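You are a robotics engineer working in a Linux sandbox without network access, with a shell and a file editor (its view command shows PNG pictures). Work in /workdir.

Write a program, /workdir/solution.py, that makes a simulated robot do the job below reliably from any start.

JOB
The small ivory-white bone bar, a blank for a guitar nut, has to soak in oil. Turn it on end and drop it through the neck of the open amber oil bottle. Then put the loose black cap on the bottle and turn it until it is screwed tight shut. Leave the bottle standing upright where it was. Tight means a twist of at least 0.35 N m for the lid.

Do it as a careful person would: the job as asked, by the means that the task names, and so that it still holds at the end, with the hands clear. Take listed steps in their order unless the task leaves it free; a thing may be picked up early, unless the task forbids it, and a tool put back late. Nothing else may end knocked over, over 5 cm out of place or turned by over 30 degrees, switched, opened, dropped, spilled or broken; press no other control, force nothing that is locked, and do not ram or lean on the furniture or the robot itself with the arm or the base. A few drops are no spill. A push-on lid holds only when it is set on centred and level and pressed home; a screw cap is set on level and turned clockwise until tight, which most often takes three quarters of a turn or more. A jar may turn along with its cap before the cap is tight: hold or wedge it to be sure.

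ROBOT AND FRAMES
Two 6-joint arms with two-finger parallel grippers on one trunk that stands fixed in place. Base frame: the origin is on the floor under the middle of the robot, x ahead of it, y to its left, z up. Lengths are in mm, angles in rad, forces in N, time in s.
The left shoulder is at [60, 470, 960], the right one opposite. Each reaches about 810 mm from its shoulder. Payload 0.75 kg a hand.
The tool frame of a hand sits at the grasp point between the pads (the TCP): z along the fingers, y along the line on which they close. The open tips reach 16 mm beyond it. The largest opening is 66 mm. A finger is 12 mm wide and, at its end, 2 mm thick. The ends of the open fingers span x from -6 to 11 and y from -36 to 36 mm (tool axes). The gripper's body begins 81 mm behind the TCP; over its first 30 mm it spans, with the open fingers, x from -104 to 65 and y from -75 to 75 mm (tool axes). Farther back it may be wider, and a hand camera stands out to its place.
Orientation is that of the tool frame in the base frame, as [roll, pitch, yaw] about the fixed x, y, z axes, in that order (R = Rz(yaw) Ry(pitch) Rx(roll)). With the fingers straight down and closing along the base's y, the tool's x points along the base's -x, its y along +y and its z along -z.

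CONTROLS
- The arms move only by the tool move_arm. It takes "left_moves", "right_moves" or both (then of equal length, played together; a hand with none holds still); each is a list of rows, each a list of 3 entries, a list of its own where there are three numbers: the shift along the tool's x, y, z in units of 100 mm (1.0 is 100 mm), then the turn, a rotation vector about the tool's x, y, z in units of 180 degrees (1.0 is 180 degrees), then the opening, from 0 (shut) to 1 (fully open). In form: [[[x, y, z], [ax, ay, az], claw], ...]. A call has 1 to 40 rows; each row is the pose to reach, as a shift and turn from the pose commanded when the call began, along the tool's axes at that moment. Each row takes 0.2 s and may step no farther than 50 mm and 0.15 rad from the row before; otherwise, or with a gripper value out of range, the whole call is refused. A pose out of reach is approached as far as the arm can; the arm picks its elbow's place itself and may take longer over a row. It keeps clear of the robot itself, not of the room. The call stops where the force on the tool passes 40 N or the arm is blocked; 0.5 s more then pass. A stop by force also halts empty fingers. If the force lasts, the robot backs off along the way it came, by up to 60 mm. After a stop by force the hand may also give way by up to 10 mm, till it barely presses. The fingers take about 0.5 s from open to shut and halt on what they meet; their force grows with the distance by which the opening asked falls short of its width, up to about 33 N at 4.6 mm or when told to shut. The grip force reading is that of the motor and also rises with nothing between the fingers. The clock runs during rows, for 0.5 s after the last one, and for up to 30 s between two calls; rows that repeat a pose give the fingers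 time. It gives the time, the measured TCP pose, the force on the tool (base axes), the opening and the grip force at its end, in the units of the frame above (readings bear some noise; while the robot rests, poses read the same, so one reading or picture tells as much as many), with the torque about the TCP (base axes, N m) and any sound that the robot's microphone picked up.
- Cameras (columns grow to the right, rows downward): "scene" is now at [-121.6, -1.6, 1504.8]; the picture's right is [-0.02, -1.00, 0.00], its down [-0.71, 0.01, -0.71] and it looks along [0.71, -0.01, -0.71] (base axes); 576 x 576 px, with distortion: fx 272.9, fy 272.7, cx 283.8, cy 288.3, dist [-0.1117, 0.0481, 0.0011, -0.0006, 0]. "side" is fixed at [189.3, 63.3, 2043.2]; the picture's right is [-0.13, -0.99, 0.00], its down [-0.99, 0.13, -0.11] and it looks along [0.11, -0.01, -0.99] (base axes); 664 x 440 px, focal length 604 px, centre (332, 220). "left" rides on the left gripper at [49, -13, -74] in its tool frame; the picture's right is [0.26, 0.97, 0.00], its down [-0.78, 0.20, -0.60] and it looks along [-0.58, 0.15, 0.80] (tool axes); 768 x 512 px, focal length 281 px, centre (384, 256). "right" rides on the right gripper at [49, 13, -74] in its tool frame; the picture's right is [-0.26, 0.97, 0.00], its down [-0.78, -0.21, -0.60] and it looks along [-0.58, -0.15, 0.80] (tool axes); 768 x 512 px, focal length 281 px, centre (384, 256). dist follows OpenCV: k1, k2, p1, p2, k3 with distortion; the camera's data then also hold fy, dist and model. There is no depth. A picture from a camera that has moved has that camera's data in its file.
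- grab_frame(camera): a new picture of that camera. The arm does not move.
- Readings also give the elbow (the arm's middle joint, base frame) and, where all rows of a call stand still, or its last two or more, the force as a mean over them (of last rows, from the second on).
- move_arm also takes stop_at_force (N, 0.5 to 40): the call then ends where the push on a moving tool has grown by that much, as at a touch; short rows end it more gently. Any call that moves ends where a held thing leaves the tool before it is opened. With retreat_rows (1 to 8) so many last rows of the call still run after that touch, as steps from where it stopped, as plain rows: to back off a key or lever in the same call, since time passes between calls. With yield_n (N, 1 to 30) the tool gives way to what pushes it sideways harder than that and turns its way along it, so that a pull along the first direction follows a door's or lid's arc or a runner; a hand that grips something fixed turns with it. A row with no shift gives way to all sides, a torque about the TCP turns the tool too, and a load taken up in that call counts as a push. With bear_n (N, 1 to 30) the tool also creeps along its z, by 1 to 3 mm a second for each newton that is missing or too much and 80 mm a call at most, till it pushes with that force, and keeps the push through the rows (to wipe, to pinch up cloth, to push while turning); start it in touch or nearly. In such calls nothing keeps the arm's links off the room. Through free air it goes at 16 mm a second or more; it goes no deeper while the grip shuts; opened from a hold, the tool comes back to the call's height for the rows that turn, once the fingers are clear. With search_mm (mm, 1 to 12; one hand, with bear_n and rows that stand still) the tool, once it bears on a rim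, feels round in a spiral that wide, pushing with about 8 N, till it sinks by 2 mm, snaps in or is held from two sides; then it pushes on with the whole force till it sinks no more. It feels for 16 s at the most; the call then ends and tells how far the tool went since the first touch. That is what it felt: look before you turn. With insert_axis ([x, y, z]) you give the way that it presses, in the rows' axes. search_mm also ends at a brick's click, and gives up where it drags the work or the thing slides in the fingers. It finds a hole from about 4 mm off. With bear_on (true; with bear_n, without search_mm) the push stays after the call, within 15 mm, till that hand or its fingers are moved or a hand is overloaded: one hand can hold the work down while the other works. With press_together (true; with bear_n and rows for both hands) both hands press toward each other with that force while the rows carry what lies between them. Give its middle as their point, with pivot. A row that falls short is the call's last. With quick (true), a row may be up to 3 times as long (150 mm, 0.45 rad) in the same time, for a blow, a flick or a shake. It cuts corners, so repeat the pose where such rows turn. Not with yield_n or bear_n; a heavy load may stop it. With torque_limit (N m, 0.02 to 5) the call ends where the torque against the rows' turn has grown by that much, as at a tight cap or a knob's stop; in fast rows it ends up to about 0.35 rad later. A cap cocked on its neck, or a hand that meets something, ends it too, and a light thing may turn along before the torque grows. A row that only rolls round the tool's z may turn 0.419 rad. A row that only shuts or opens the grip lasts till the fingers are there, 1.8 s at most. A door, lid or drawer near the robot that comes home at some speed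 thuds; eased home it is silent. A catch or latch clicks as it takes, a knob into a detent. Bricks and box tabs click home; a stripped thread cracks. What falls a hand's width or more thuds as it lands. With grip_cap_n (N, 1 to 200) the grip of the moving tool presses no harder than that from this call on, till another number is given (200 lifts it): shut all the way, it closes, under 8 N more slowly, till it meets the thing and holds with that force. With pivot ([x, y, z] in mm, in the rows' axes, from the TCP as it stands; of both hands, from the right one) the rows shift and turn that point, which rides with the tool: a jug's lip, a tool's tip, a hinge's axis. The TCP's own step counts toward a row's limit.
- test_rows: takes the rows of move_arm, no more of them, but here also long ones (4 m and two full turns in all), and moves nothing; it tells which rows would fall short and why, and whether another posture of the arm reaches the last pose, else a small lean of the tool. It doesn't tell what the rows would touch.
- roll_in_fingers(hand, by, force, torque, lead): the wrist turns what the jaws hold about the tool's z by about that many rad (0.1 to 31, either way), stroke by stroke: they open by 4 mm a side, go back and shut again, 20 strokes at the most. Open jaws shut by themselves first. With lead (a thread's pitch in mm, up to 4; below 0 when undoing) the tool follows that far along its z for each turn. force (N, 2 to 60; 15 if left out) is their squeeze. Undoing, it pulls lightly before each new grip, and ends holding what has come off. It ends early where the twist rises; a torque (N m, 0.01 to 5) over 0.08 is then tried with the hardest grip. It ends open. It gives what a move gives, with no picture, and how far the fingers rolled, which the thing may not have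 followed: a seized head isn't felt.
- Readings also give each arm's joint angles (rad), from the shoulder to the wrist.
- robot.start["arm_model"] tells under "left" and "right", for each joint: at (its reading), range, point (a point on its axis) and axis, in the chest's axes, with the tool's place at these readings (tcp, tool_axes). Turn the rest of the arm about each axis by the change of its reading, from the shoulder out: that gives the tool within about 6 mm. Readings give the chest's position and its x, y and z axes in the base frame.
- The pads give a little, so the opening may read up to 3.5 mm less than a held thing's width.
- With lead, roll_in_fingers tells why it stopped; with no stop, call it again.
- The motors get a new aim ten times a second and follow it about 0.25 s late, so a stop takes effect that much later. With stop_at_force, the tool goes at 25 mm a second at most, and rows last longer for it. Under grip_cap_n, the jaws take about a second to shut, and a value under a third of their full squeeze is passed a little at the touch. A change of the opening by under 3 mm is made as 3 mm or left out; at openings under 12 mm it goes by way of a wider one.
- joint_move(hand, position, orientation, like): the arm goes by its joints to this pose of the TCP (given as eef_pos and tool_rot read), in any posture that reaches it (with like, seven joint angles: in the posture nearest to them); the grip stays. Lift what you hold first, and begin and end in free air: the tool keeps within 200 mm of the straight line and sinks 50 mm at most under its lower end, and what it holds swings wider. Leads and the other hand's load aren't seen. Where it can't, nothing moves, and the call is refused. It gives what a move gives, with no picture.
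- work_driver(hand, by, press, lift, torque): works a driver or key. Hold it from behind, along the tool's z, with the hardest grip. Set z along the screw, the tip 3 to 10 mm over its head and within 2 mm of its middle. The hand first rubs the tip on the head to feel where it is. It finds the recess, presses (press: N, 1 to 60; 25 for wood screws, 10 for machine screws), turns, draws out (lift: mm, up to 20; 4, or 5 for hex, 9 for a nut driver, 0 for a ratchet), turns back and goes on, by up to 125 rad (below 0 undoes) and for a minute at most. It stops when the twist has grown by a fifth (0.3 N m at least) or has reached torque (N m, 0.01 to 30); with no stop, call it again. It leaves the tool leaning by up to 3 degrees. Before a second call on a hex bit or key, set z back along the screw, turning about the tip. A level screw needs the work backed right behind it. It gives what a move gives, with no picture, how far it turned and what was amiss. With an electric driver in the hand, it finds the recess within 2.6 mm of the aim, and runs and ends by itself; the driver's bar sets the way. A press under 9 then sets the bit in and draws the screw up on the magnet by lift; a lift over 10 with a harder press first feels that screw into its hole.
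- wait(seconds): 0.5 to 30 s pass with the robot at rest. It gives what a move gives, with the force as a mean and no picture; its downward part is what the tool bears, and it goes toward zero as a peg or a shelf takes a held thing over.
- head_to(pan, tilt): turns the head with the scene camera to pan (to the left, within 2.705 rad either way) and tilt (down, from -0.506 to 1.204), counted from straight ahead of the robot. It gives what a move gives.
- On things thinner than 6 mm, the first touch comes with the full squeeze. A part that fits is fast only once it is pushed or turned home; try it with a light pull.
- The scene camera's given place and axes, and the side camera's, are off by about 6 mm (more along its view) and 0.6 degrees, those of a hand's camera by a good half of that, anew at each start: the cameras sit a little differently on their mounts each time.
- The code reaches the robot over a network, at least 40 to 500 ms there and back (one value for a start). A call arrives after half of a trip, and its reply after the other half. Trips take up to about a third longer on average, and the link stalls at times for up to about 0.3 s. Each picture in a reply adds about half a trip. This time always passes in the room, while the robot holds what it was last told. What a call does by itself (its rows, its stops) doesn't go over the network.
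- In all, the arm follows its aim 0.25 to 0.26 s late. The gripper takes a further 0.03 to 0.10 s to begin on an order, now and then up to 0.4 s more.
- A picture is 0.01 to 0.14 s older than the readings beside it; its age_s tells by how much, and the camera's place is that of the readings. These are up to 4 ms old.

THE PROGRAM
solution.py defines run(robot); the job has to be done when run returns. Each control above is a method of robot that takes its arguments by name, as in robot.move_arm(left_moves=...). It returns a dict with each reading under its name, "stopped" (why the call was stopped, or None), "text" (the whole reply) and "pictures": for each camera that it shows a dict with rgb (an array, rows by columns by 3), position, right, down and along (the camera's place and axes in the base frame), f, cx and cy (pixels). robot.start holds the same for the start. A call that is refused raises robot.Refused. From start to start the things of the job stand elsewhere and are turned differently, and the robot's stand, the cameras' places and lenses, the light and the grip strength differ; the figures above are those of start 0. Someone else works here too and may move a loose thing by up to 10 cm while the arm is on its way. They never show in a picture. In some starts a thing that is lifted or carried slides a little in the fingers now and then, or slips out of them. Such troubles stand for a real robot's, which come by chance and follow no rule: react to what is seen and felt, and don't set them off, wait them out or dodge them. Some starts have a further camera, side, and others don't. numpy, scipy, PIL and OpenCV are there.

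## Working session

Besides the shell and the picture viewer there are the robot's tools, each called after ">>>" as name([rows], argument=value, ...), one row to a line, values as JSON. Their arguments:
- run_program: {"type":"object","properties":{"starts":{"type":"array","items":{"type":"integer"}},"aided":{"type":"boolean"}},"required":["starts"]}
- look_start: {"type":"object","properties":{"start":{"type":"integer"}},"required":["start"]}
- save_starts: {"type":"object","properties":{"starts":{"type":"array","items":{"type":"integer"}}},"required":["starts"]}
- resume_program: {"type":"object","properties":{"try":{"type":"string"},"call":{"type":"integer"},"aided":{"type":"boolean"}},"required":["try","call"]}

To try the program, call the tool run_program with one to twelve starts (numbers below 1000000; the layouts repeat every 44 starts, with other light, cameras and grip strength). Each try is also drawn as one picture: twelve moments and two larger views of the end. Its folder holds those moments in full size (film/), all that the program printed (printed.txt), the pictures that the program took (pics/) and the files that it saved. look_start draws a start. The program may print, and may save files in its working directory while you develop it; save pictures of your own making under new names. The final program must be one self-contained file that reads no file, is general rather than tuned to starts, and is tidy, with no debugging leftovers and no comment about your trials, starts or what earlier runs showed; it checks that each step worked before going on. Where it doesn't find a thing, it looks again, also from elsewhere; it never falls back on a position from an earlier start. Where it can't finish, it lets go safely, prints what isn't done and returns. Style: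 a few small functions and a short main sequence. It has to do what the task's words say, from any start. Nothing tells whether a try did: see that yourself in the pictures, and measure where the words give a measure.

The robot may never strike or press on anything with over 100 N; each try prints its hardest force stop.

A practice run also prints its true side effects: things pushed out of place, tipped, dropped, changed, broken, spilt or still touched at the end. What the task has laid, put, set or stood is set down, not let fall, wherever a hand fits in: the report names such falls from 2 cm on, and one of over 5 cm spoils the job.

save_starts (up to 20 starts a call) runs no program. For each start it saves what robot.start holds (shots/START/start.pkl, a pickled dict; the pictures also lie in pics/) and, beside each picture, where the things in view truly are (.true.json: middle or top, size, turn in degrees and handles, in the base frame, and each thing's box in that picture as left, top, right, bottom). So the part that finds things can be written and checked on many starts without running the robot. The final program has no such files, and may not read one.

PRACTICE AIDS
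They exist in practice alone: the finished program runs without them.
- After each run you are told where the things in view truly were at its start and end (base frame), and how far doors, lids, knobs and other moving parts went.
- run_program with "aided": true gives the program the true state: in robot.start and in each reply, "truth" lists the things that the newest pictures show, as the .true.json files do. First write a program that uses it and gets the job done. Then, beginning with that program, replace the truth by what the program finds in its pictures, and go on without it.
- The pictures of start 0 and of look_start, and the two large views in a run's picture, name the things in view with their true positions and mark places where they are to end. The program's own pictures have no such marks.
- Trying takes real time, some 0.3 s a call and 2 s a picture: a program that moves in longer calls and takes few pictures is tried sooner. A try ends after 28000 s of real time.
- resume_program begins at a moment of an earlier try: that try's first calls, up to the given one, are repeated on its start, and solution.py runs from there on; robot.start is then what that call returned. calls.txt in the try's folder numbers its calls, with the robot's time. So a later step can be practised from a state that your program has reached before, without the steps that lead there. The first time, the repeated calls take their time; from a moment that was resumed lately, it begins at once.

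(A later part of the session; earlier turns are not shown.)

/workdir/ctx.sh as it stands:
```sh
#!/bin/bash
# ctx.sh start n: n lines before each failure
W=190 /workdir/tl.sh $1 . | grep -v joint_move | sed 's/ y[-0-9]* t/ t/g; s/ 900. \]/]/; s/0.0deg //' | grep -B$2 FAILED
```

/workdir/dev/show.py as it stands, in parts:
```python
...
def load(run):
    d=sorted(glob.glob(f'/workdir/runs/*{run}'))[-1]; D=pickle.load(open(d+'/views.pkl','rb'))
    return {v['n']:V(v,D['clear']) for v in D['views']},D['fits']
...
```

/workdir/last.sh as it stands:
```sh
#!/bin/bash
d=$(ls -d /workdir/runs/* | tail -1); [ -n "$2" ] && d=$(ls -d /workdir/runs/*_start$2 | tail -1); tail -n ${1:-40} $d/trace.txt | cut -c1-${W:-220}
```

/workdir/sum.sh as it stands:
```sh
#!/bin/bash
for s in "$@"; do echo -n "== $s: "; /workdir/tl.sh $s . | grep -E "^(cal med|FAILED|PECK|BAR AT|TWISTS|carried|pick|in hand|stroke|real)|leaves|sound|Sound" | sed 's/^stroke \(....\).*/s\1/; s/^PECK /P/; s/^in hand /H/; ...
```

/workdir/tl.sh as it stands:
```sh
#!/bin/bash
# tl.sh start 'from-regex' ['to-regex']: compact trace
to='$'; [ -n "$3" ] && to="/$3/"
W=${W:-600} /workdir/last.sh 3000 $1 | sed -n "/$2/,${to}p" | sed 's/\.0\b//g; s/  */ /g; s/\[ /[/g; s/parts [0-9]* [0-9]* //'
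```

>>> run_program(starts=[4,18,23,28,29], aided=true)

```text
start 4: the program ran to its end; ended at 683 s after 350 calls; force stops 0; side effects: none; picture: runs/026_start4/film.png
truly, at the start (base frame, mm): bone nut blank middle [652.0, 117.0, 904.0], turned -45.0 degrees; fretboard oil bottle middle [461.0, 90.0, 964.0], turned 108.0 degrees; mahogany offcut middle [310.0, 488.0, 933.0], turned -135.0 degrees; blue pencil middle [446.0, 407.0, 906.0], turned -162.0 degrees; inner handscrew handle middle [495.0, 457.0, 927.0], turned to -0.0 degrees (shut 0.0, open 360.0); spiral notepad middle [491.0, 515.0, 905.0], turned -156.0 degrees; fret spacing card middle [399.0, 298.0, 902.0], turned -152.0 degrees; loose ebony fretboard middle [481.0, 602.0, 912.0], turned -177.0 degrees; blue masking tape roll middle [551.0, 372.0, 971.0], turned -90.0 degrees; wooden handscrew clamp middle [533.0, 414.0, 925.0], turned -153.0 degrees; green bench mat middle [466.0, 617.0, 901.0], turned -90.0 degrees; small glue bottle middle [492.0, 644.0, 911.0], turned -178.0 degrees; handscrew jaw middle [569.0, 376.0, 925.0], turned to -0.0 degrees (shut -12.0, open 38.0); guitar neck middle [344.0, 786.0, 976.0], turned 18.0 degrees; outer handscrew handle middle [577.0, 295.0, 926.0], turned to -0.0 degrees (shut 0.0, open 360.0); black eraser middle [583.0, 654.0, 914.0], turned -84.0 degrees
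truly, at the end (base frame, mm): bone nut blank middle [455.0, 99.0, 926.0], turned -43.0 degrees; fretboard oil bottle middle [463.0, 94.0, 964.0], turned 109.0 degrees; mahogany offcut middle [310.0, 488.0, 933.0], turned -135.0 degrees; blue pencil middle [446.0, 407.0, 906.0], turned -162.0 degrees; inner handscrew handle middle [495.0, 457.0, 927.0], turned to -0.0 degrees (shut 0.0, open 360.0); spiral notepad middle [491.0, 515.0, 905.0], turned -156.0 degrees; fret spacing card middle [399.0, 298.0, 902.0], turned -152.0 degrees; loose ebony fretboard middle [481.0, 602.0, 912.0], turned -177.0 degrees; blue masking tape roll middle [551.0, 372.0, 971.0], turned -90.0 degrees; wooden handscrew clamp middle [533.0, 414.0, 925.0], turned -153.0 degrees; green bench mat middle [466.0, 617.0, 901.0], turned -90.0 degrees; small glue bottle middle [492.0, 644.0, 911.0], turned -178.0 degrees; handscrew jaw middle [569.0, 376.0, 925.0], turned to -0.0 degrees (shut -12.0, open 38.0); guitar neck middle [344.0, 786.0, 976.0], turned 18.0 degrees; outer handscrew handle middle [577.0, 295.0, 926.0], turned to -0.0 degrees (shut 0.0, open 360.0); black eraser middle [583.0, 654.0, 914.0], turned -84.0 degrees
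truly, parts that move: inner handscrew handle turns from 0 (shut) to 360 (open) degrees: -0 at the start, -0 to -0 on the way, -0 at the end; handscrew jaw turns from -12 (shut) to 38 (open) degrees: -0 at the start, -0 to -0 on the way, -0 at the end; outer handscrew handle turns from 0 (shut) to 360 (open) degrees: -0 at the start, -0 to -0 on the way, -0 at the end; blue bar clamp pad slides from 0 (shut) to 25 (open) mm: -0 at the start, -0 to -0 on the way, -0 at the end; blue bar clamp jaw slides from 0 (shut) to 420 (open) mm: 0 at the start, 0 to 0 on the way, 0 at the end; blue bar clamp handle turns from 0 (shut) to 360 (open) degrees: -0 at the start, -0 to -0 on the way, -0 at the end; grey bar clamp handle turns from 0 (shut) to 360 (open) degrees: 0 at the start, 0 to 0 on the way, 0 at the end; grey bar clamp jaw slides from 0 (shut) to 420 (open) mm: 0 at the start, 0 to 0 on the way, 0 at the end
Done.

start 18: the program ran to its end; ended at 823 s after 433 calls; force stops 0; side effects: oil bottle was pushed out of place; picture: runs/026_start18/film.png
truly, at the start (base frame, mm): bone nut blank middle [337.0, 78.0, 904.0], turned 179.0 degrees; fretboard oil bottle middle [542.0, -112.0, 964.0], turned 105.0 degrees; mahogany offcut middle [310.0, 438.0, 933.0], turned -135.0 degrees; loose ebony fretboard middle [481.0, 552.0, 912.0], turned -177.0 degrees; inner handscrew handle middle [495.0, 407.0, 927.0], turned to -0.0 degrees (shut 0.0, open 360.0); blue pencil middle [446.0, 357.0, 906.0], turned -162.0 degrees; spiral notepad middle [491.0, 465.0, 905.0], turned -156.0 degrees; green bench mat middle [467.0, 567.0, 901.0], turned -90.0 degrees; guitar neck middle [344.0, 736.0, 976.0], turned 18.0 degrees; wooden handscrew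 clamp middle [533.0, 364.0, 925.0], turned -153.0 degrees; small glue bottle middle [492.0, 593.0, 911.0], turned -178.0 degrees; blue masking tape roll middle [551.0, 322.0, 971.0], turned -90.0 degrees; fret spacing card middle [399.0, 248.0, 902.0], turned -152.0 degrees; lid middle [460.0, -170.0, 908.0], turned -90.0 degrees; handscrew jaw middle [569.0, 326.0, 925.0], turned to -0.0 degrees (shut -12.0, open 38.0); black eraser middle [583.0, 604.0, 914.0], turned -84.0 degrees
truly, at the end (base frame, mm): bone nut blank middle [418.0, 92.0, 904.0], turned -164.0 degrees; fretboard oil bottle middle [303.0, 192.0, 964.0], turned 137.0 degrees; mahogany offcut middle [310.0, 438.0, 933.0], turned -135.0 degrees; loose ebony fretboard middle [481.0, 552.0, 912.0], turned -177.0 degrees; inner handscrew handle middle [495.0, 407.0, 927.0], turned to -0.0 degrees (shut 0.0, open 360.0); blue pencil middle [446.0, 357.0, 906.0], turned -162.0 degrees; spiral notepad middle [491.0, 465.0, 905.0], turned -156.0 degrees; green bench mat middle [467.0, 567.0, 901.0], turned -90.0 degrees; guitar neck middle [344.0, 736.0, 976.0], turned 18.0 degrees; wooden handscrew clamp middle [533.0, 364.0, 925.0], turned -153.0 degrees; small glue bottle middle [492.0, 593.0, 911.0], turned -178.0 degrees; blue masking tape roll middle [551.0, 322.0, 971.0], turned -90.0 degrees; fret spacing card middle [399.0, 248.0, 902.0], turned -152.0 degrees; handscrew jaw middle [569.0, 326.0, 925.0], turned to -0.0 degrees (shut -12.0, open 38.0); black eraser middle [583.0, 604.0, 914.0], turned -84.0 degrees; try square middle [586.0, 558.0, 911.0], turned -73.0 degrees
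truly, parts that move: inner handscrew handle turns from 0 (shut) to 360 (open) degrees: -0 at the start, -0 to -0 on the way, -0 at the end; handscrew jaw turns from -12 (shut) to 38 (open) degrees: -0 at the start, -0 to -0 on the way, -0 at the end; outer handscrew handle turns from 0 (shut) to 360 (open) degrees: -0 at the start, -0 to -0 on the way, -0 at the end; blue bar clamp pad slides from 0 (shut) to 25 (open) mm: -0 at the start, -0 to -0 on the way, -0 at the end; blue bar clamp jaw slides from 0 (shut) to 420 (open) mm: 0 at the start, 0 to 0 on the way, 0 at the end; blue bar clamp handle turns from 0 (shut) to 360 (open) degrees: -0 at the start, -0 to -0 on the way, -0 at the end
Could not drop the bar into the bottle: the bottle is no longer where it was.
Could not drop the bar into the bottle: the bar is not inside the neck.
Could not drop the bar into the bottle: the bar is no longer where it was.
Could not stand the bottle back: the bottle is no longer where it was.
Could not stand the bottle back: the bottle is no longer where it was.
Could not stand the bottle back: the bottle is no longer where it was.
Not done: drop the bar into the bottle, put the cap on, screw the cap tight, stand the bottle back.

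start 23: the program ran to its end; ended at 597 s after 282 calls; force stops 0; side effects: none; picture: runs/026_start23/film.png
truly, at the start (base frame, mm): bone nut blank middle [561.0, 105.0, 904.0], turned 56.0 degrees; fretboard oil bottle middle [540.0, 28.0, 964.0], turned 124.0 degrees; mahogany offcut middle [360.0, 438.0, 933.0], turned -135.0 degrees; loose ebony fretboard middle [531.0, 552.0, 912.0], turned -177.0 degrees; blue pencil middle [496.0, 357.0, 906.0], turned -162.0 degrees; inner handscrew handle middle [545.0, 407.0, 927.0], turned to -0.0 degrees (shut 0.0, open 360.0); green bench mat middle [516.0, 567.0, 901.0], turned -90.0 degrees; spiral notepad middle [541.0, 465.0, 905.0], turned -156.0 degrees; guitar neck middle [394.0, 736.0, 976.0], turned 18.0 degrees; fret spacing card middle [449.0, 248.0, 902.0], turned -152.0 degrees; small glue bottle middle [542.0, 594.0, 911.0], turned -178.0 degrees; wooden handscrew clamp middle [583.0, 364.0, 925.0], turned -153.0 degrees; blue masking tape roll middle [601.0, 322.0, 971.0], turned -90.0 degrees; handscrew jaw middle [619.0, 326.0, 925.0], turned to -0.0 degrees (shut -12.0, open 38.0); black eraser middle [633.0, 604.0, 914.0], turned -84.0 degrees; try square middle [636.0, 558.0, 911.0], turned -73.0 degrees
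truly, at the end (base frame, mm): bone nut blank middle [539.0, 14.0, 926.0], turned -96.0 degrees; fretboard oil bottle middle [544.0, 23.0, 964.0], turned 124.0 degrees; mahogany offcut middle [360.0, 438.0, 933.0], turned -135.0 degrees; loose ebony fretboard middle [531.0, 552.0, 912.0], turned -177.0 degrees; blue pencil middle [496.0, 357.0, 906.0], turned -162.0 degrees; inner handscrew handle middle [545.0, 407.0, 927.0], turned to -0.0 degrees (shut 0.0, open 360.0); green bench mat middle [516.0, 567.0, 901.0], turned -90.0 degrees; spiral notepad middle [541.0, 465.0, 905.0], turned -156.0 degrees; guitar neck middle [394.0, 736.0, 976.0], turned 18.0 degrees; fret spacing card middle [449.0, 248.0, 902.0], turned -152.0 degrees; small glue bottle middle [542.0, 594.0, 911.0], turned -178.0 degrees; wooden handscrew clamp middle [583.0, 364.0, 925.0], turned -153.0 degrees; blue masking tape roll middle [601.0, 322.0, 971.0], turned -90.0 degrees; handscrew jaw middle [619.0, 326.0, 925.0], turned to -0.0 degrees (shut -12.0, open 38.0); black eraser middle [633.0, 604.0, 914.0], turned -84.0 degrees; try square middle [636.0, 558.0, 911.0], turned -73.0 degrees
truly, parts that move: inner handscrew handle turns from 0 (shut) to 360 (open) degrees: -0 at the start, -0 to -0 on the way, -0 at the end; handscrew jaw turns from -12 (shut) to 38 (open) degrees: -0 at the start, -0 to -0 on the way, -0 at the end; outer handscrew handle turns from 0 (shut) to 360 (open) degrees: -0 at the start, -0 to -0 on the way, -0 at the end; blue bar clamp pad slides from 0 (shut) to 25 (open) mm: -0 at the start, -0 to -0 on the way, -0 at the end; blue bar clamp jaw slides from 0 (shut) to 420 (open) mm: 0 at the start, 0 to 0 on the way, 0 at the end; blue bar clamp handle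 turns from 0 (shut) to 360 (open) degrees: -0 at the start, -0 to -0 on the way, -0 at the end; grey bar clamp pad slides from 0 (shut) to 25 (open) mm: 0 at the start, 0 to 0 on the way, 0 at the end; grey bar clamp handle turns from 0 (shut) to 360 (open) degrees: 0 at the start, 0 to 0 on the way, 0 at the end
Done.

start 28: the program ran to its end; ended at 753 s after 348 calls; force stops 0; side effects: none; picture: runs/026_start28/film.png
truly, at the start (base frame, mm): bone nut blank middle [413.0, -260.0, 904.0], turned 3.0 degrees; fretboard oil bottle middle [342.0, -188.0, 964.0], turned -99.0 degrees; outer handscrew handle middle [423.0, -495.0, 926.0], turned to -0.0 degrees (shut 0.0, open 360.0); blue masking tape roll middle [449.0, -572.0, 971.0], turned 90.0 degrees; handscrew jaw middle [431.0, -576.0, 925.0], turned to -0.0 degrees (shut -12.0, open 38.0)
truly, at the end (base frame, mm): bone nut blank middle [401.0, -320.0, 904.0], turned 10.0 degrees; fretboard oil bottle middle [341.0, -189.0, 964.0], turned -100.0 degrees; blue masking tape roll middle [449.0, -572.0, 971.0], turned 90.0 degrees; outer handscrew handle middle [423.0, -495.0, 926.0], turned to -0.0 degrees (shut 0.0, open 360.0); handscrew jaw middle [431.0, -576.0, 925.0], turned to -0.0 degrees (shut -12.0, open 38.0); wooden handscrew clamp middle [467.0, -614.0, 925.0], turned 27.0 degrees; inner handscrew handle middle [505.0, -657.0, 927.0], turned to -0.0 degrees (shut 0.0, open 360.0); steel hook rule middle [375.0, -745.0, 907.0], turned -20.0 degrees; blue pencil middle [554.0, -607.0, 906.0], turned 18.0 degrees; fret spacing card middle [601.0, -498.0, 902.0], turned 28.0 degrees; spiral notepad middle [509.0, -715.0, 905.0], turned 24.0 degrees
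truly, parts that move: outer handscrew handle turns from 0 (shut) to 360 (open) degrees: -0 at the start, -0 to -0 on the way, -0 at the end; handscrew jaw turns from -12 (shut) to 38 (open) degrees: -0 at the start, -0 to -0 on the way, -0 at the end; inner handscrew handle turns from 0 (shut) to 360 (open) degrees: -0 at the start, -0 to -0 on the way, -0 at the end
Could not drop the bar into the bottle: the bottle is no longer where it was.
Could not drop the bar into the bottle: the bottle is no longer where it was.
Could not drop the bar into the bottle: the bar is no longer where it was.
Could not stand the bottle back: the bottle is no longer where it was.
Not done: drop the bar into the bottle, put the cap on, screw the cap tight.

start 29: the program ran to its end; ended at 535 s after 283 calls; force stops 0; side effects: none; picture: runs/026_start29/film.png
truly, at the start (base frame, mm): bone nut blank middle [504.0, 44.0, 904.0], turned 90.0 degrees; fretboard oil bottle middle [573.0, 64.0, 964.0], turned 120.0 degrees; mahogany offcut middle [310.0, 488.0, 933.0], turned -135.0 degrees; blue pencil middle [446.0, 407.0, 906.0], turned -162.0 degrees; inner handscrew handle middle [495.0, 457.0, 927.0], turned to -0.0 degrees (shut 0.0, open 360.0); spiral notepad middle [491.0, 515.0, 905.0], turned -156.0 degrees; fret spacing card middle [399.0, 298.0, 902.0], turned -152.0 degrees; loose ebony fretboard middle [481.0, 602.0, 912.0], turned -177.0 degrees; blue masking tape roll middle [551.0, 372.0, 971.0], turned -90.0 degrees; wooden handscrew clamp middle [533.0, 414.0, 925.0], turned -153.0 degrees; green bench mat middle [466.0, 617.0, 901.0], turned -90.0 degrees; small glue bottle middle [492.0, 644.0, 911.0], turned -178.0 degrees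; handscrew jaw middle [569.0, 376.0, 925.0], turned to -0.0 degrees (shut -12.0, open 38.0); guitar neck middle [344.0, 786.0, 976.0], turned 18.0 degrees; outer handscrew handle middle [577.0, 295.0, 926.0], turned to -0.0 degrees (shut 0.0, open 360.0); black eraser middle [583.0, 654.0, 914.0], turned -84.0 degrees
truly, at the end (base frame, mm): bone nut blank middle [574.0, 57.0, 926.0], turned -39.0 degrees; fretboard oil bottle middle [575.0, 59.0, 964.0], turned 119.0 degrees; mahogany offcut middle [310.0, 488.0, 933.0], turned -135.0 degrees; blue pencil middle [446.0, 407.0, 906.0], turned -162.0 degrees; inner handscrew handle middle [495.0, 457.0, 927.0], turned to -0.0 degrees (shut 0.0, open 360.0); spiral notepad middle [491.0, 515.0, 905.0], turned -156.0 degrees; fret spacing card middle [399.0, 298.0, 902.0], turned -152.0 degrees; loose ebony fretboard middle [481.0, 602.0, 912.0], turned -177.0 degrees; blue masking tape roll middle [551.0, 372.0, 971.0], turned -90.0 degrees; wooden handscrew clamp middle [533.0, 414.0, 925.0], turned -153.0 degrees; green bench mat middle [466.0, 617.0, 901.0], turned -90.0 degrees; small glue bottle middle [492.0, 644.0, 911.0], turned -178.0 degrees; handscrew jaw middle [569.0, 376.0, 925.0], turned to -0.0 degrees (shut -12.0, open 38.0); guitar neck middle [344.0, 786.0, 976.0], turned 18.0 degrees; outer handscrew handle middle [577.0, 295.0, 926.0], turned to -0.0 degrees (shut 0.0, open 360.0); black eraser middle [583.0, 654.0, 914.0], turned -84.0 degrees
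truly, parts that move: inner handscrew handle turns from 0 (shut) to 360 (open) degrees: -0 at the start, -0 to -0 on the way, -0 at the end; handscrew jaw turns from -12 (shut) to 38 (open) degrees: -0 at the start, -0 to -0 on the way, -0 at the end; outer handscrew handle turns from 0 (shut) to 360 (open) degrees: -0 at the start, -0 to -0 on the way, -0 at the end; blue bar clamp pad slides from 0 (shut) to 25 (open) mm: -0 at the start, -0 to -0 on the way, -0 at the end; blue bar clamp jaw slides from 0 (shut) to 420 (open) mm: 0 at the start, 0 to 0 on the way, 0 at the end; blue bar clamp handle turns from 0 (shut) to 360 (open) degrees: -0 at the start, -0 to -0 on the way, -0 at the end
Done.
```

```bash
cd /workdir; ./sum.sh 4 18 23 28 29; ./ctx.sh 18 4 | sed 's/blank.*bottle/b/; s/ lid.*//' | cut -c1-130; ./ctx.sh 28 3 | sed 's/blank.*bottle/b/; s/ lid.*//'| cut -c1-130
```

```text
== 4: cal med 0.41|carried [2.8 0. 0.9] 45.8|pick bar left pitch 42|H[-0.9 -0.7] -1d 0.64|P[1. -0. -8.]|P[0. -0. -13.]|H[0.5 -5.9] 0d 0.80|BAR AT [-0.1 -0.4 -19.1]|pick cap left pitch 48|H[-6. 4.8] 47d 0.85|P[-1. 1. 3.]|P[-0. -0. 3.]|P[0. 1. 3.]|H[6.5 2.6] -47d 0.89|P[1. -2. -1.]|P[0. -3. -1.]|P[2. -1. -0.]|H[-4.8 0.7] 35d 0.83|P[1. 0. 3.]|P[1. -1. 3.]|P[-1. -0. 3.]|H[6.3 3.2] -35d 0.84|P[3. -2. -1.]|P[1. -4. -1.]|P[1. -1. -1.]|H[-1.1 -0.5] -0d 0.86|P[2. -2. -2.]|P[-0. -1. -6.]|P[1. -1. -11.]|s1.79|s1.78|s1.15|TWISTS [0, 0.54, 0.62] [0.11, -0.02, -0.6]|carried [0.7 0.1 1. ] 45.8|real 733|
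== 18: cal med 0.36|carried [1.9 -1.5 1.3] 46.8|pick bar left pitch 34|FAILED the bottle is no longer where it was|pick bar left pitch 34|H[-24.1 0.6] 29d 0.56|P[1. -0. -7.]|P[1. -0. -12.]|H[-31.1 17.1] 45d 0.51|BAR AT [31.1 -8. 4.8]|FAILED the bar is not inside the neck|pick bar left pitch 34|FAILED the bar is no longer where it was|FAILED the bottle is no longer where it was|FAILED the bottle is no longer where it was|FAILED the bottle is no longer where it was|real 804|
== 23: cal med 0.39|carried [1.1 -0. 4.9] 46.2|pick bar left pitch 34|H[-0.8 -4. ] 0d 0.83|P[0. -1. -13.]|P[-0. -0. -16.]|H[0.2 -5.2] -1d 0.75|BAR AT [-0.2 0. -21.4]|pick cap right pitch 24|H[-1.2 1. ] 3d 0.93|P[-1. 0. -8.]|P[1. 2. -9.]|s1.79|s1.78|s1.17|TWISTS [0, 0.55] [0.07, 0.3, -0.47]|carried [0.1 -2.1 6.4] 46.2|real 634|
== 28: cal med 0.35|FAILED the bottle is no longer where it was|FAILED the bottle is no longer where it was|carried [-1.1 -2.1 0.9] 45.8|pick bar right pitch 18|FAILED the bar is no longer where it was|FAILED the bottle is no longer where it was|carried [0.5 0.9 5.7] 45.8|real 1291|
== 29: cal med 0.31|carried [-0.2 1.1 3.6] 46.3|pick bar right pitch 42|H[-0.3 -4.6] 0d 0.86|P[1. -1. -11.]|P[0. -0. -16.]|H[-0.5 7.6] -1d 0.67|BAR AT [0.5 -0.3 -8.3]|pick cap right pitch 16|H[-1.2 1.3] 11d 0.83|P[-0. 1. -7.]|P[2. 2. -7.]|s1.79|s1.78|s1.01|TWISTS [0, 0.48, 0.38, 0.36, 0.42, 0.49, 0.53, 0.55] [0.11, 0.14, -0.37]|carried [-0.1 -2.1 3.2] 46.9|real 709|
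#148(3) 276s r travel [307. -463. 1160.] q[0. -0.3 1.6 0. 1.9 0. ] err [1.4 1.1 -0.2]
#152(3) 287s l travel [317. 79. 958.] q[1.2 0.3 1.7 -0.6 1. 1.5] err [-0.9 0. 0.1]
#154(2) 289s l glide [318.4 79.1 932.6] err [0.2 1.6 -2. ] 0.3deg wd438 F[-4. 6. 3.]
#155(1) 291s l glide [318.4 79.1 915.6] err [1.1 0.7 3.7] 0.6deg wd433 F[0. 0. 10.]
FAILED the bottle is no longer where it was
--
#236(3) 446s r travel [306. -464. 1160.] q[0. -0.3 1.6 0. 1.9 0. ] err [1. -0.5 -0.2]
#241(4) 458s l travel [326. 77. 957.] q[1.2 0.4 1.5 -0.6 1.3 1.7] err [1.3 0.6 -0.3]
#243(2) 460s l glide [324.3 76.8 932.6] err [1.1 -0.3 0.4] 0.3deg wd474 F[5. -14. -0.]
#244(1) 462s l glide [324.3 76.8 915.6] err [0.9 -0.9 3.4] 0.6deg wd469 F[1. -3. 9.]
FAILED the bar is not inside the neck
--
 truth #295 b [303, 192, 964] t0
 settle [295] [362. 77.5] moved [10.6 -5.8 0. ] 10.1deg score 0.08
 truth #297 b [303, 192, 964] t0
 settle [297] [362.8 77.9] moved [11.4 -5.3 0. ] 11.1deg score 0.08
FAILED the bar is no longer where it was
--
 settle [308] [301.2 190.2] moved [-2.3 -0.8 0. ] score 0.58
#312(4) 595s r travel [293. 139. 990.] q[1.1 0.5 1.4 1.2 0.3 -1.3] err [0. 0.8 3.1]
 truth #314 b [303, 192, 964] t0
 settle [314] [297.6 185.2] moved [-3.6 -4.9 0. ] score 0.18
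FAILED the bottle is no longer where it was
--
 settle [364] [301.6 190.6] moved [-1.6 -0.8 0. ] score 0.55
#368(4) 702s r travel [293. 139. 987.] q[1.1 0.5 1.4 1.2 0.3 -1.3] err [-0.7 0.2 -0.2]
 truth #370 b [303, 192, 964] t0
 settle [370] [303.7 182.6] moved [2.1 -7.9 0. ] score 0.16
FAILED the bottle is no longer where it was
--
 settle [420] [301.4 190.5] moved [-0.8 -1. 0. ] score 0.56
#424(4) 808s r travel [293. 138. 987.] q[1.1 0.5 1.4 1.2 0.3 -1.3] err [-0.5 -0.2 0.1]
 truth #426 b [303, 192, 964] t0
 settle [426] [297.1 184.3] moved [-4.3 -6.1 0. ] score 0.17
FAILED the bottle is no longer where it was
#92(5) 191s l travel [306. -146. 977.] q[1.3 0.6 1.5 -2.2 0.4 2.3] err [0.1 0.2 1.4]
 truth #94 b [342, -188, 964] t0
 settle [94] [337.4 -189.7] moved [-1. 3.6 0. ] score 0.22
FAILED the bottle is no longer where it was
--
 truth #155 b [342, -188, 964] t0
 truth #156 b [342, -188, 964] t0
 settle [156] [337. -189.7] moved [-1.7 3.6 0. ] score 0.24
FAILED the bottle is no longer where it was
--
 settle [240] [400. -267.3] moved [-8.9 -0.5 0. ] 16.5deg score 0.10
 truth #242 b [318, -149, 964] t0
 settle [242] [400.7 -269.1] moved [-8.2 -2.2 0. ] 20.4deg score 0.08
FAILED the bar is no longer where it was
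--
#257(3) 546s l travel [283. -106. 977.] q[1.3 0.5 1.7 -2.4 0.5 2.5] err [-0.7 0.7 1.2]
 truth #259 b [318, -149, 964] t0
 settle [259] [312.7 -150.8] moved [-2.1 3.1 0. ] score 0.26
FAILED the bottle is no longer where it was
```

```bash
cd /workdir; cat > t9.py <<'E'
import sys; sys.path.insert(0,'dev')
from show import *
for run in sys.argv[1:]:
    v,fits=load(run); seen=[]
    for f in fits:
        if len(f[0])<3:
            k='H' if f[4].shape==(3,6) and f[4][0,1] else {64:'ring',96:'sh',8:'barH',4:'bar'}.get(len(f[1][0][0]),'?')+str(len(f[1]))
            s=f"{','.join(str(n)+v[n].arm.name[0] for n in f[0])}{k}"
            if s not in [x[0] for x in seen]: seen.append((s,f[5]))
    print(run,' '.join(f'{a}:{b*100:.0f}' for a,b in seen))
E
python3 t9.py 026_start4 026_start18 026_start28 026_start29
```

```text
026_start4 87rring2:77 94rring3:34 119lbar1:97 137r,139lring2:86 137r,139lH:63 146rH:78 159lring1:78 176r,178lring2:95 176r,178lH:77 189r,191lring2:91 189r,191lH:81 205r,207lring2:95 205r,207lH:65 221r,223lring2:90 221r,223lH:67 237r,239lring2:95 237r,239lH:81 257rring1:94 264rring2:42 274lring1:72 313rring1:82 320rring2:41 343rring1:86
026_start18 87rring2:77 93rring3:40 119lbar1:95 137r,139lring2:49 141r,143lring2:30 207lbar1:95 223r,225lring2:63 223r,225lH:50 231rH:47 295lbar1:8 297lbar1:8 308rring2:58 314rring3:18 364rring2:55 370rring3:16 420rring2:56 426rring3:17
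026_start28 87lring2:76 94lring3:22 148lring2:73 156lring3:24 207lring2:67 213lring3:29 240rbar1:10 242rbar1:8 254lring2:70 259lring3:26 311lring2:76 318lring3:29 340lring2:71
026_start29 83lring2:79 90lring3:62 115rbar1:91 131l,133rring2:93 131l,133rH:86 140lH:64 154rring1:94 172l,174rring2:92 172l,174rH:82 187lring1:67 193lring2:47 204rring1:57 248lring1:57 254lring2:42 276lring1:76
```

```bash
cd /workdir; python3 dev/show.py 026_start18 4 250 137 137:45:'(303,190,1030)' 139:45:'(303,190,1030)' 223:45:'(303,190,1030)' 225:45:'(303,190,1030)' 308:45:'(303,190,1010)' 314 314:70:'(303,190,990)'; cp pics/m.png pics/m1.png; python3 dev/show.py 026_start28 4 250 94 94:70:'(338,-192,990)'; cp pics/m.png pics/m2.png;  python3 dev/show.py 026_start4 4 250 176 176:35 178:35; python3 -c "
import cv2,numpy as np
a,b,c=[cv2.imread('pics/%s.png'%n) for n in ('m1','m2','m')]
b[:,500:]=c[:,250:750]; cv2.imwrite('pics/m.png',np.vstack([a,b]))"
```

```text
(no output)
```

View /workdir/pics/m.png

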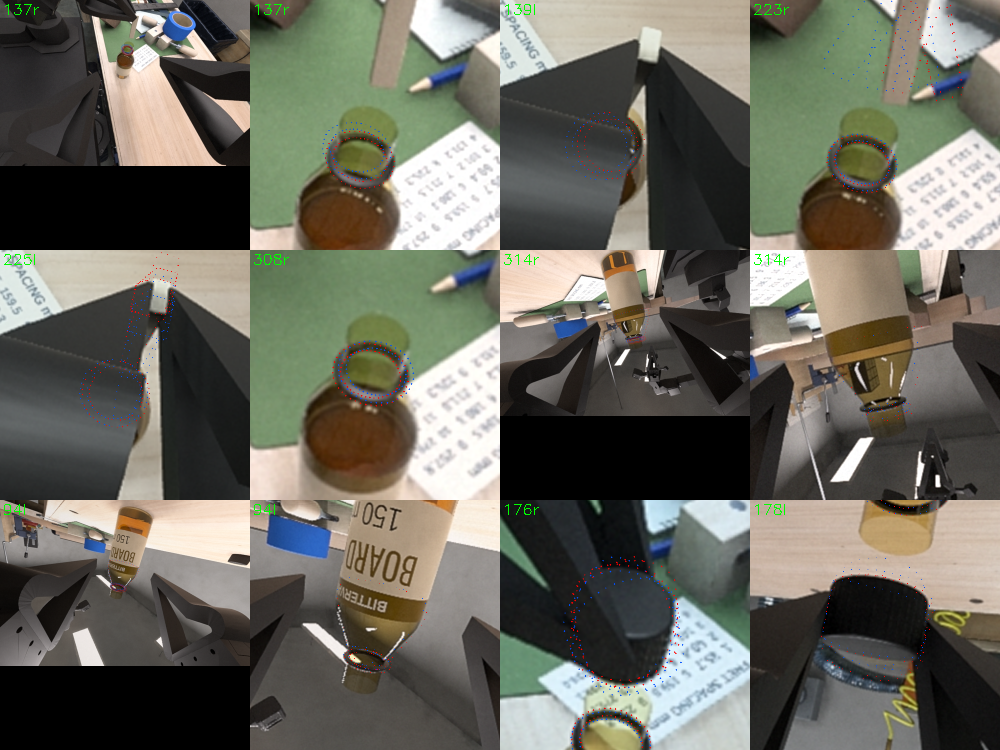

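```bash
cd /workdir; python3 t9.py 026_start23 | cut -c1-200; python3 dev/show.py 026_start29 3 330 131:40 140:40 172:35; cp pics/m.png pics/m1.png;  python3 dev/show.py 026_start4 3 330 137:40 146:40 237:35; python3 -c "
import cv2,numpy as np
a,b=[cv2.imread('pics/%s.png'%n) for n in ('m1','m')]
cv2.imwrite('pics/m.png',np.vstack([a,b]))"; for s in 29 4; do ./tl.sh $s 'pick bar' 'grip 45' | grep truth | sed 's/ y[-0-9]* t/ t/g; s/ truth //' | uniq -f1 | head -7; done
```

```text
026_start23 88lring2:79 95lring3:76 115lbar1:94 133r,135lring2:87 133r,135lH:82 142rH:75 156rring1:96 172l,174rring2:85 172l,174rH:93 187lring1:94 194lring2:39 205rring1:53 245lring1:85 252lring2:40 2
#115 blank [504, 44, 904] t0 bottle [298, -151, 964] t0 lid [460, -120, 908] t0
#131 blank [297, -152, 1066] t90 bottle [298, -151, 964] t0 lid [460, -120, 908] t0
#140 blank [298, -152, 1034] t89 bottle [298, -151, 964] t0 lid [460, -120, 908] t0
#154 blank [295, -152, 926] t90 bottle [298, -151, 964] t0 lid [460, -120, 908] t0
#172 blank [295, -152, 926] t90 bottle [298, -151, 964] t0 lid [298, -152, 1051] t1
#174 blank [295, -152, 926] t90 bottle [298, -151, 964] t0 lid [298, -152, 1051] t0
#119 blank [652, 117, 904] t0 bottle [312, 154, 964] t0 lid [460, -120, 908] t0
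#137 blank [310, 151, 1068] t88 bottle [312, 154, 964] t0 lid [460, -120, 908] t0
#139 blank [310, 151, 1067] t88 bottle [312, 154, 964] t0 lid [460, -120, 908] t0
#146 blank [311, 151, 1037] t90 bottle [312, 154, 964] t0 lid [460, -120, 908] t0
#159 blank [303, 156, 926] t108 bottle [312, 154, 964] t0 lid [460, -120, 908] t0
#176 blank [303, 156, 926] t108 bottle [312, 154, 964] t0 lid [309, 153, 1056] t0
#178 blank [303, 156, 926] t108 bottle [312, 154, 964] t0 lid [309, 153, 1055] t0
```

View /workdir/pics/m.png

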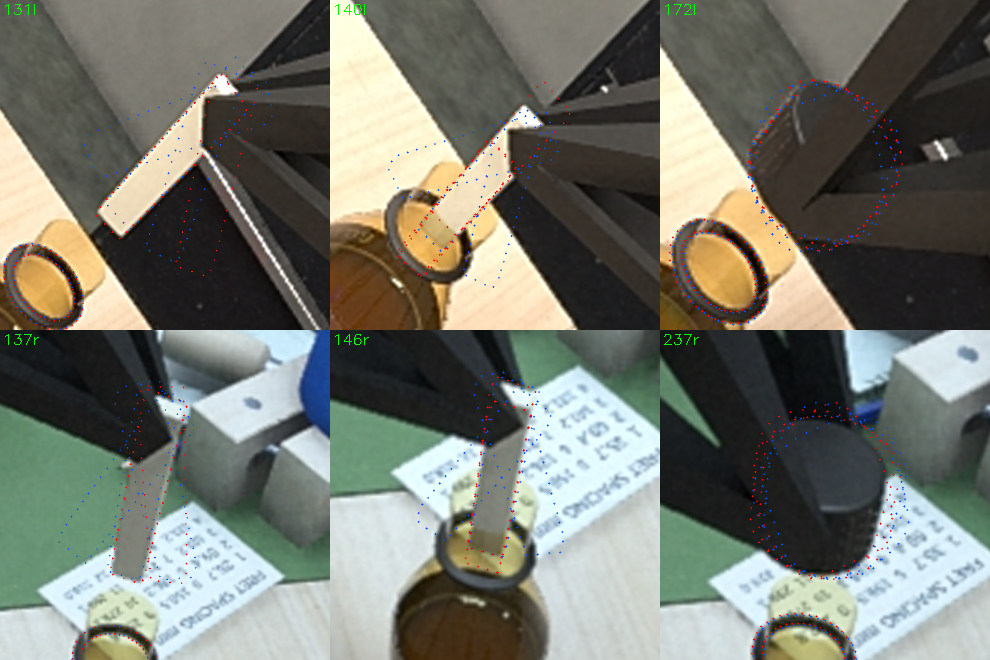

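```bash
cd /workdir; ls; ls runs | tail -30; wc -l src/*; cat mk.sh
```

```text
__pycache__
cache
ctx.sh
dev
last.sh
mk.sh
pics
runs
shots
solution.py
src
src_v1
src_v2
start0
sum.sh
t0.py
t1.py
t2.py
t3.py
t4.py
t5.py
t6.py
t7.py
t8.py
t9.py
tl.sh
x1.py
x2.py
008_start12
009_start12
010_start12
011_start12
012_start12
013_start12
014_start12
015_start12
015_start20
016_start12
017_start12
018_start12
019_start12
020_start12
021_start1
021_start12
021_start2
021_start20
022_start12
022_start20
023_start20
024_start1
024_start12
024_start2
025_start1
026_start18
026_start23
026_start28
026_start29
026_start4
   74 src/a_geom.py
   66 src/b_kin.py
  112 src/c_view.py
  119 src/d_see.py
  149 src/e_arm.py
   89 src/f_plan.py
  387 src/g_job.py
  996 total
#!/bin/bash
# mk.sh [nocache] [extra.py]: dev build
cd /workdir; { cat src/*.py; [ -n "$2" ] && cat $2; cat dev/shim.py; [ "$1" = nocache ] && echo "CACHE=False" || echo "CACHE=True"; } > solution.py; python3 -m py_compile solution.py
```

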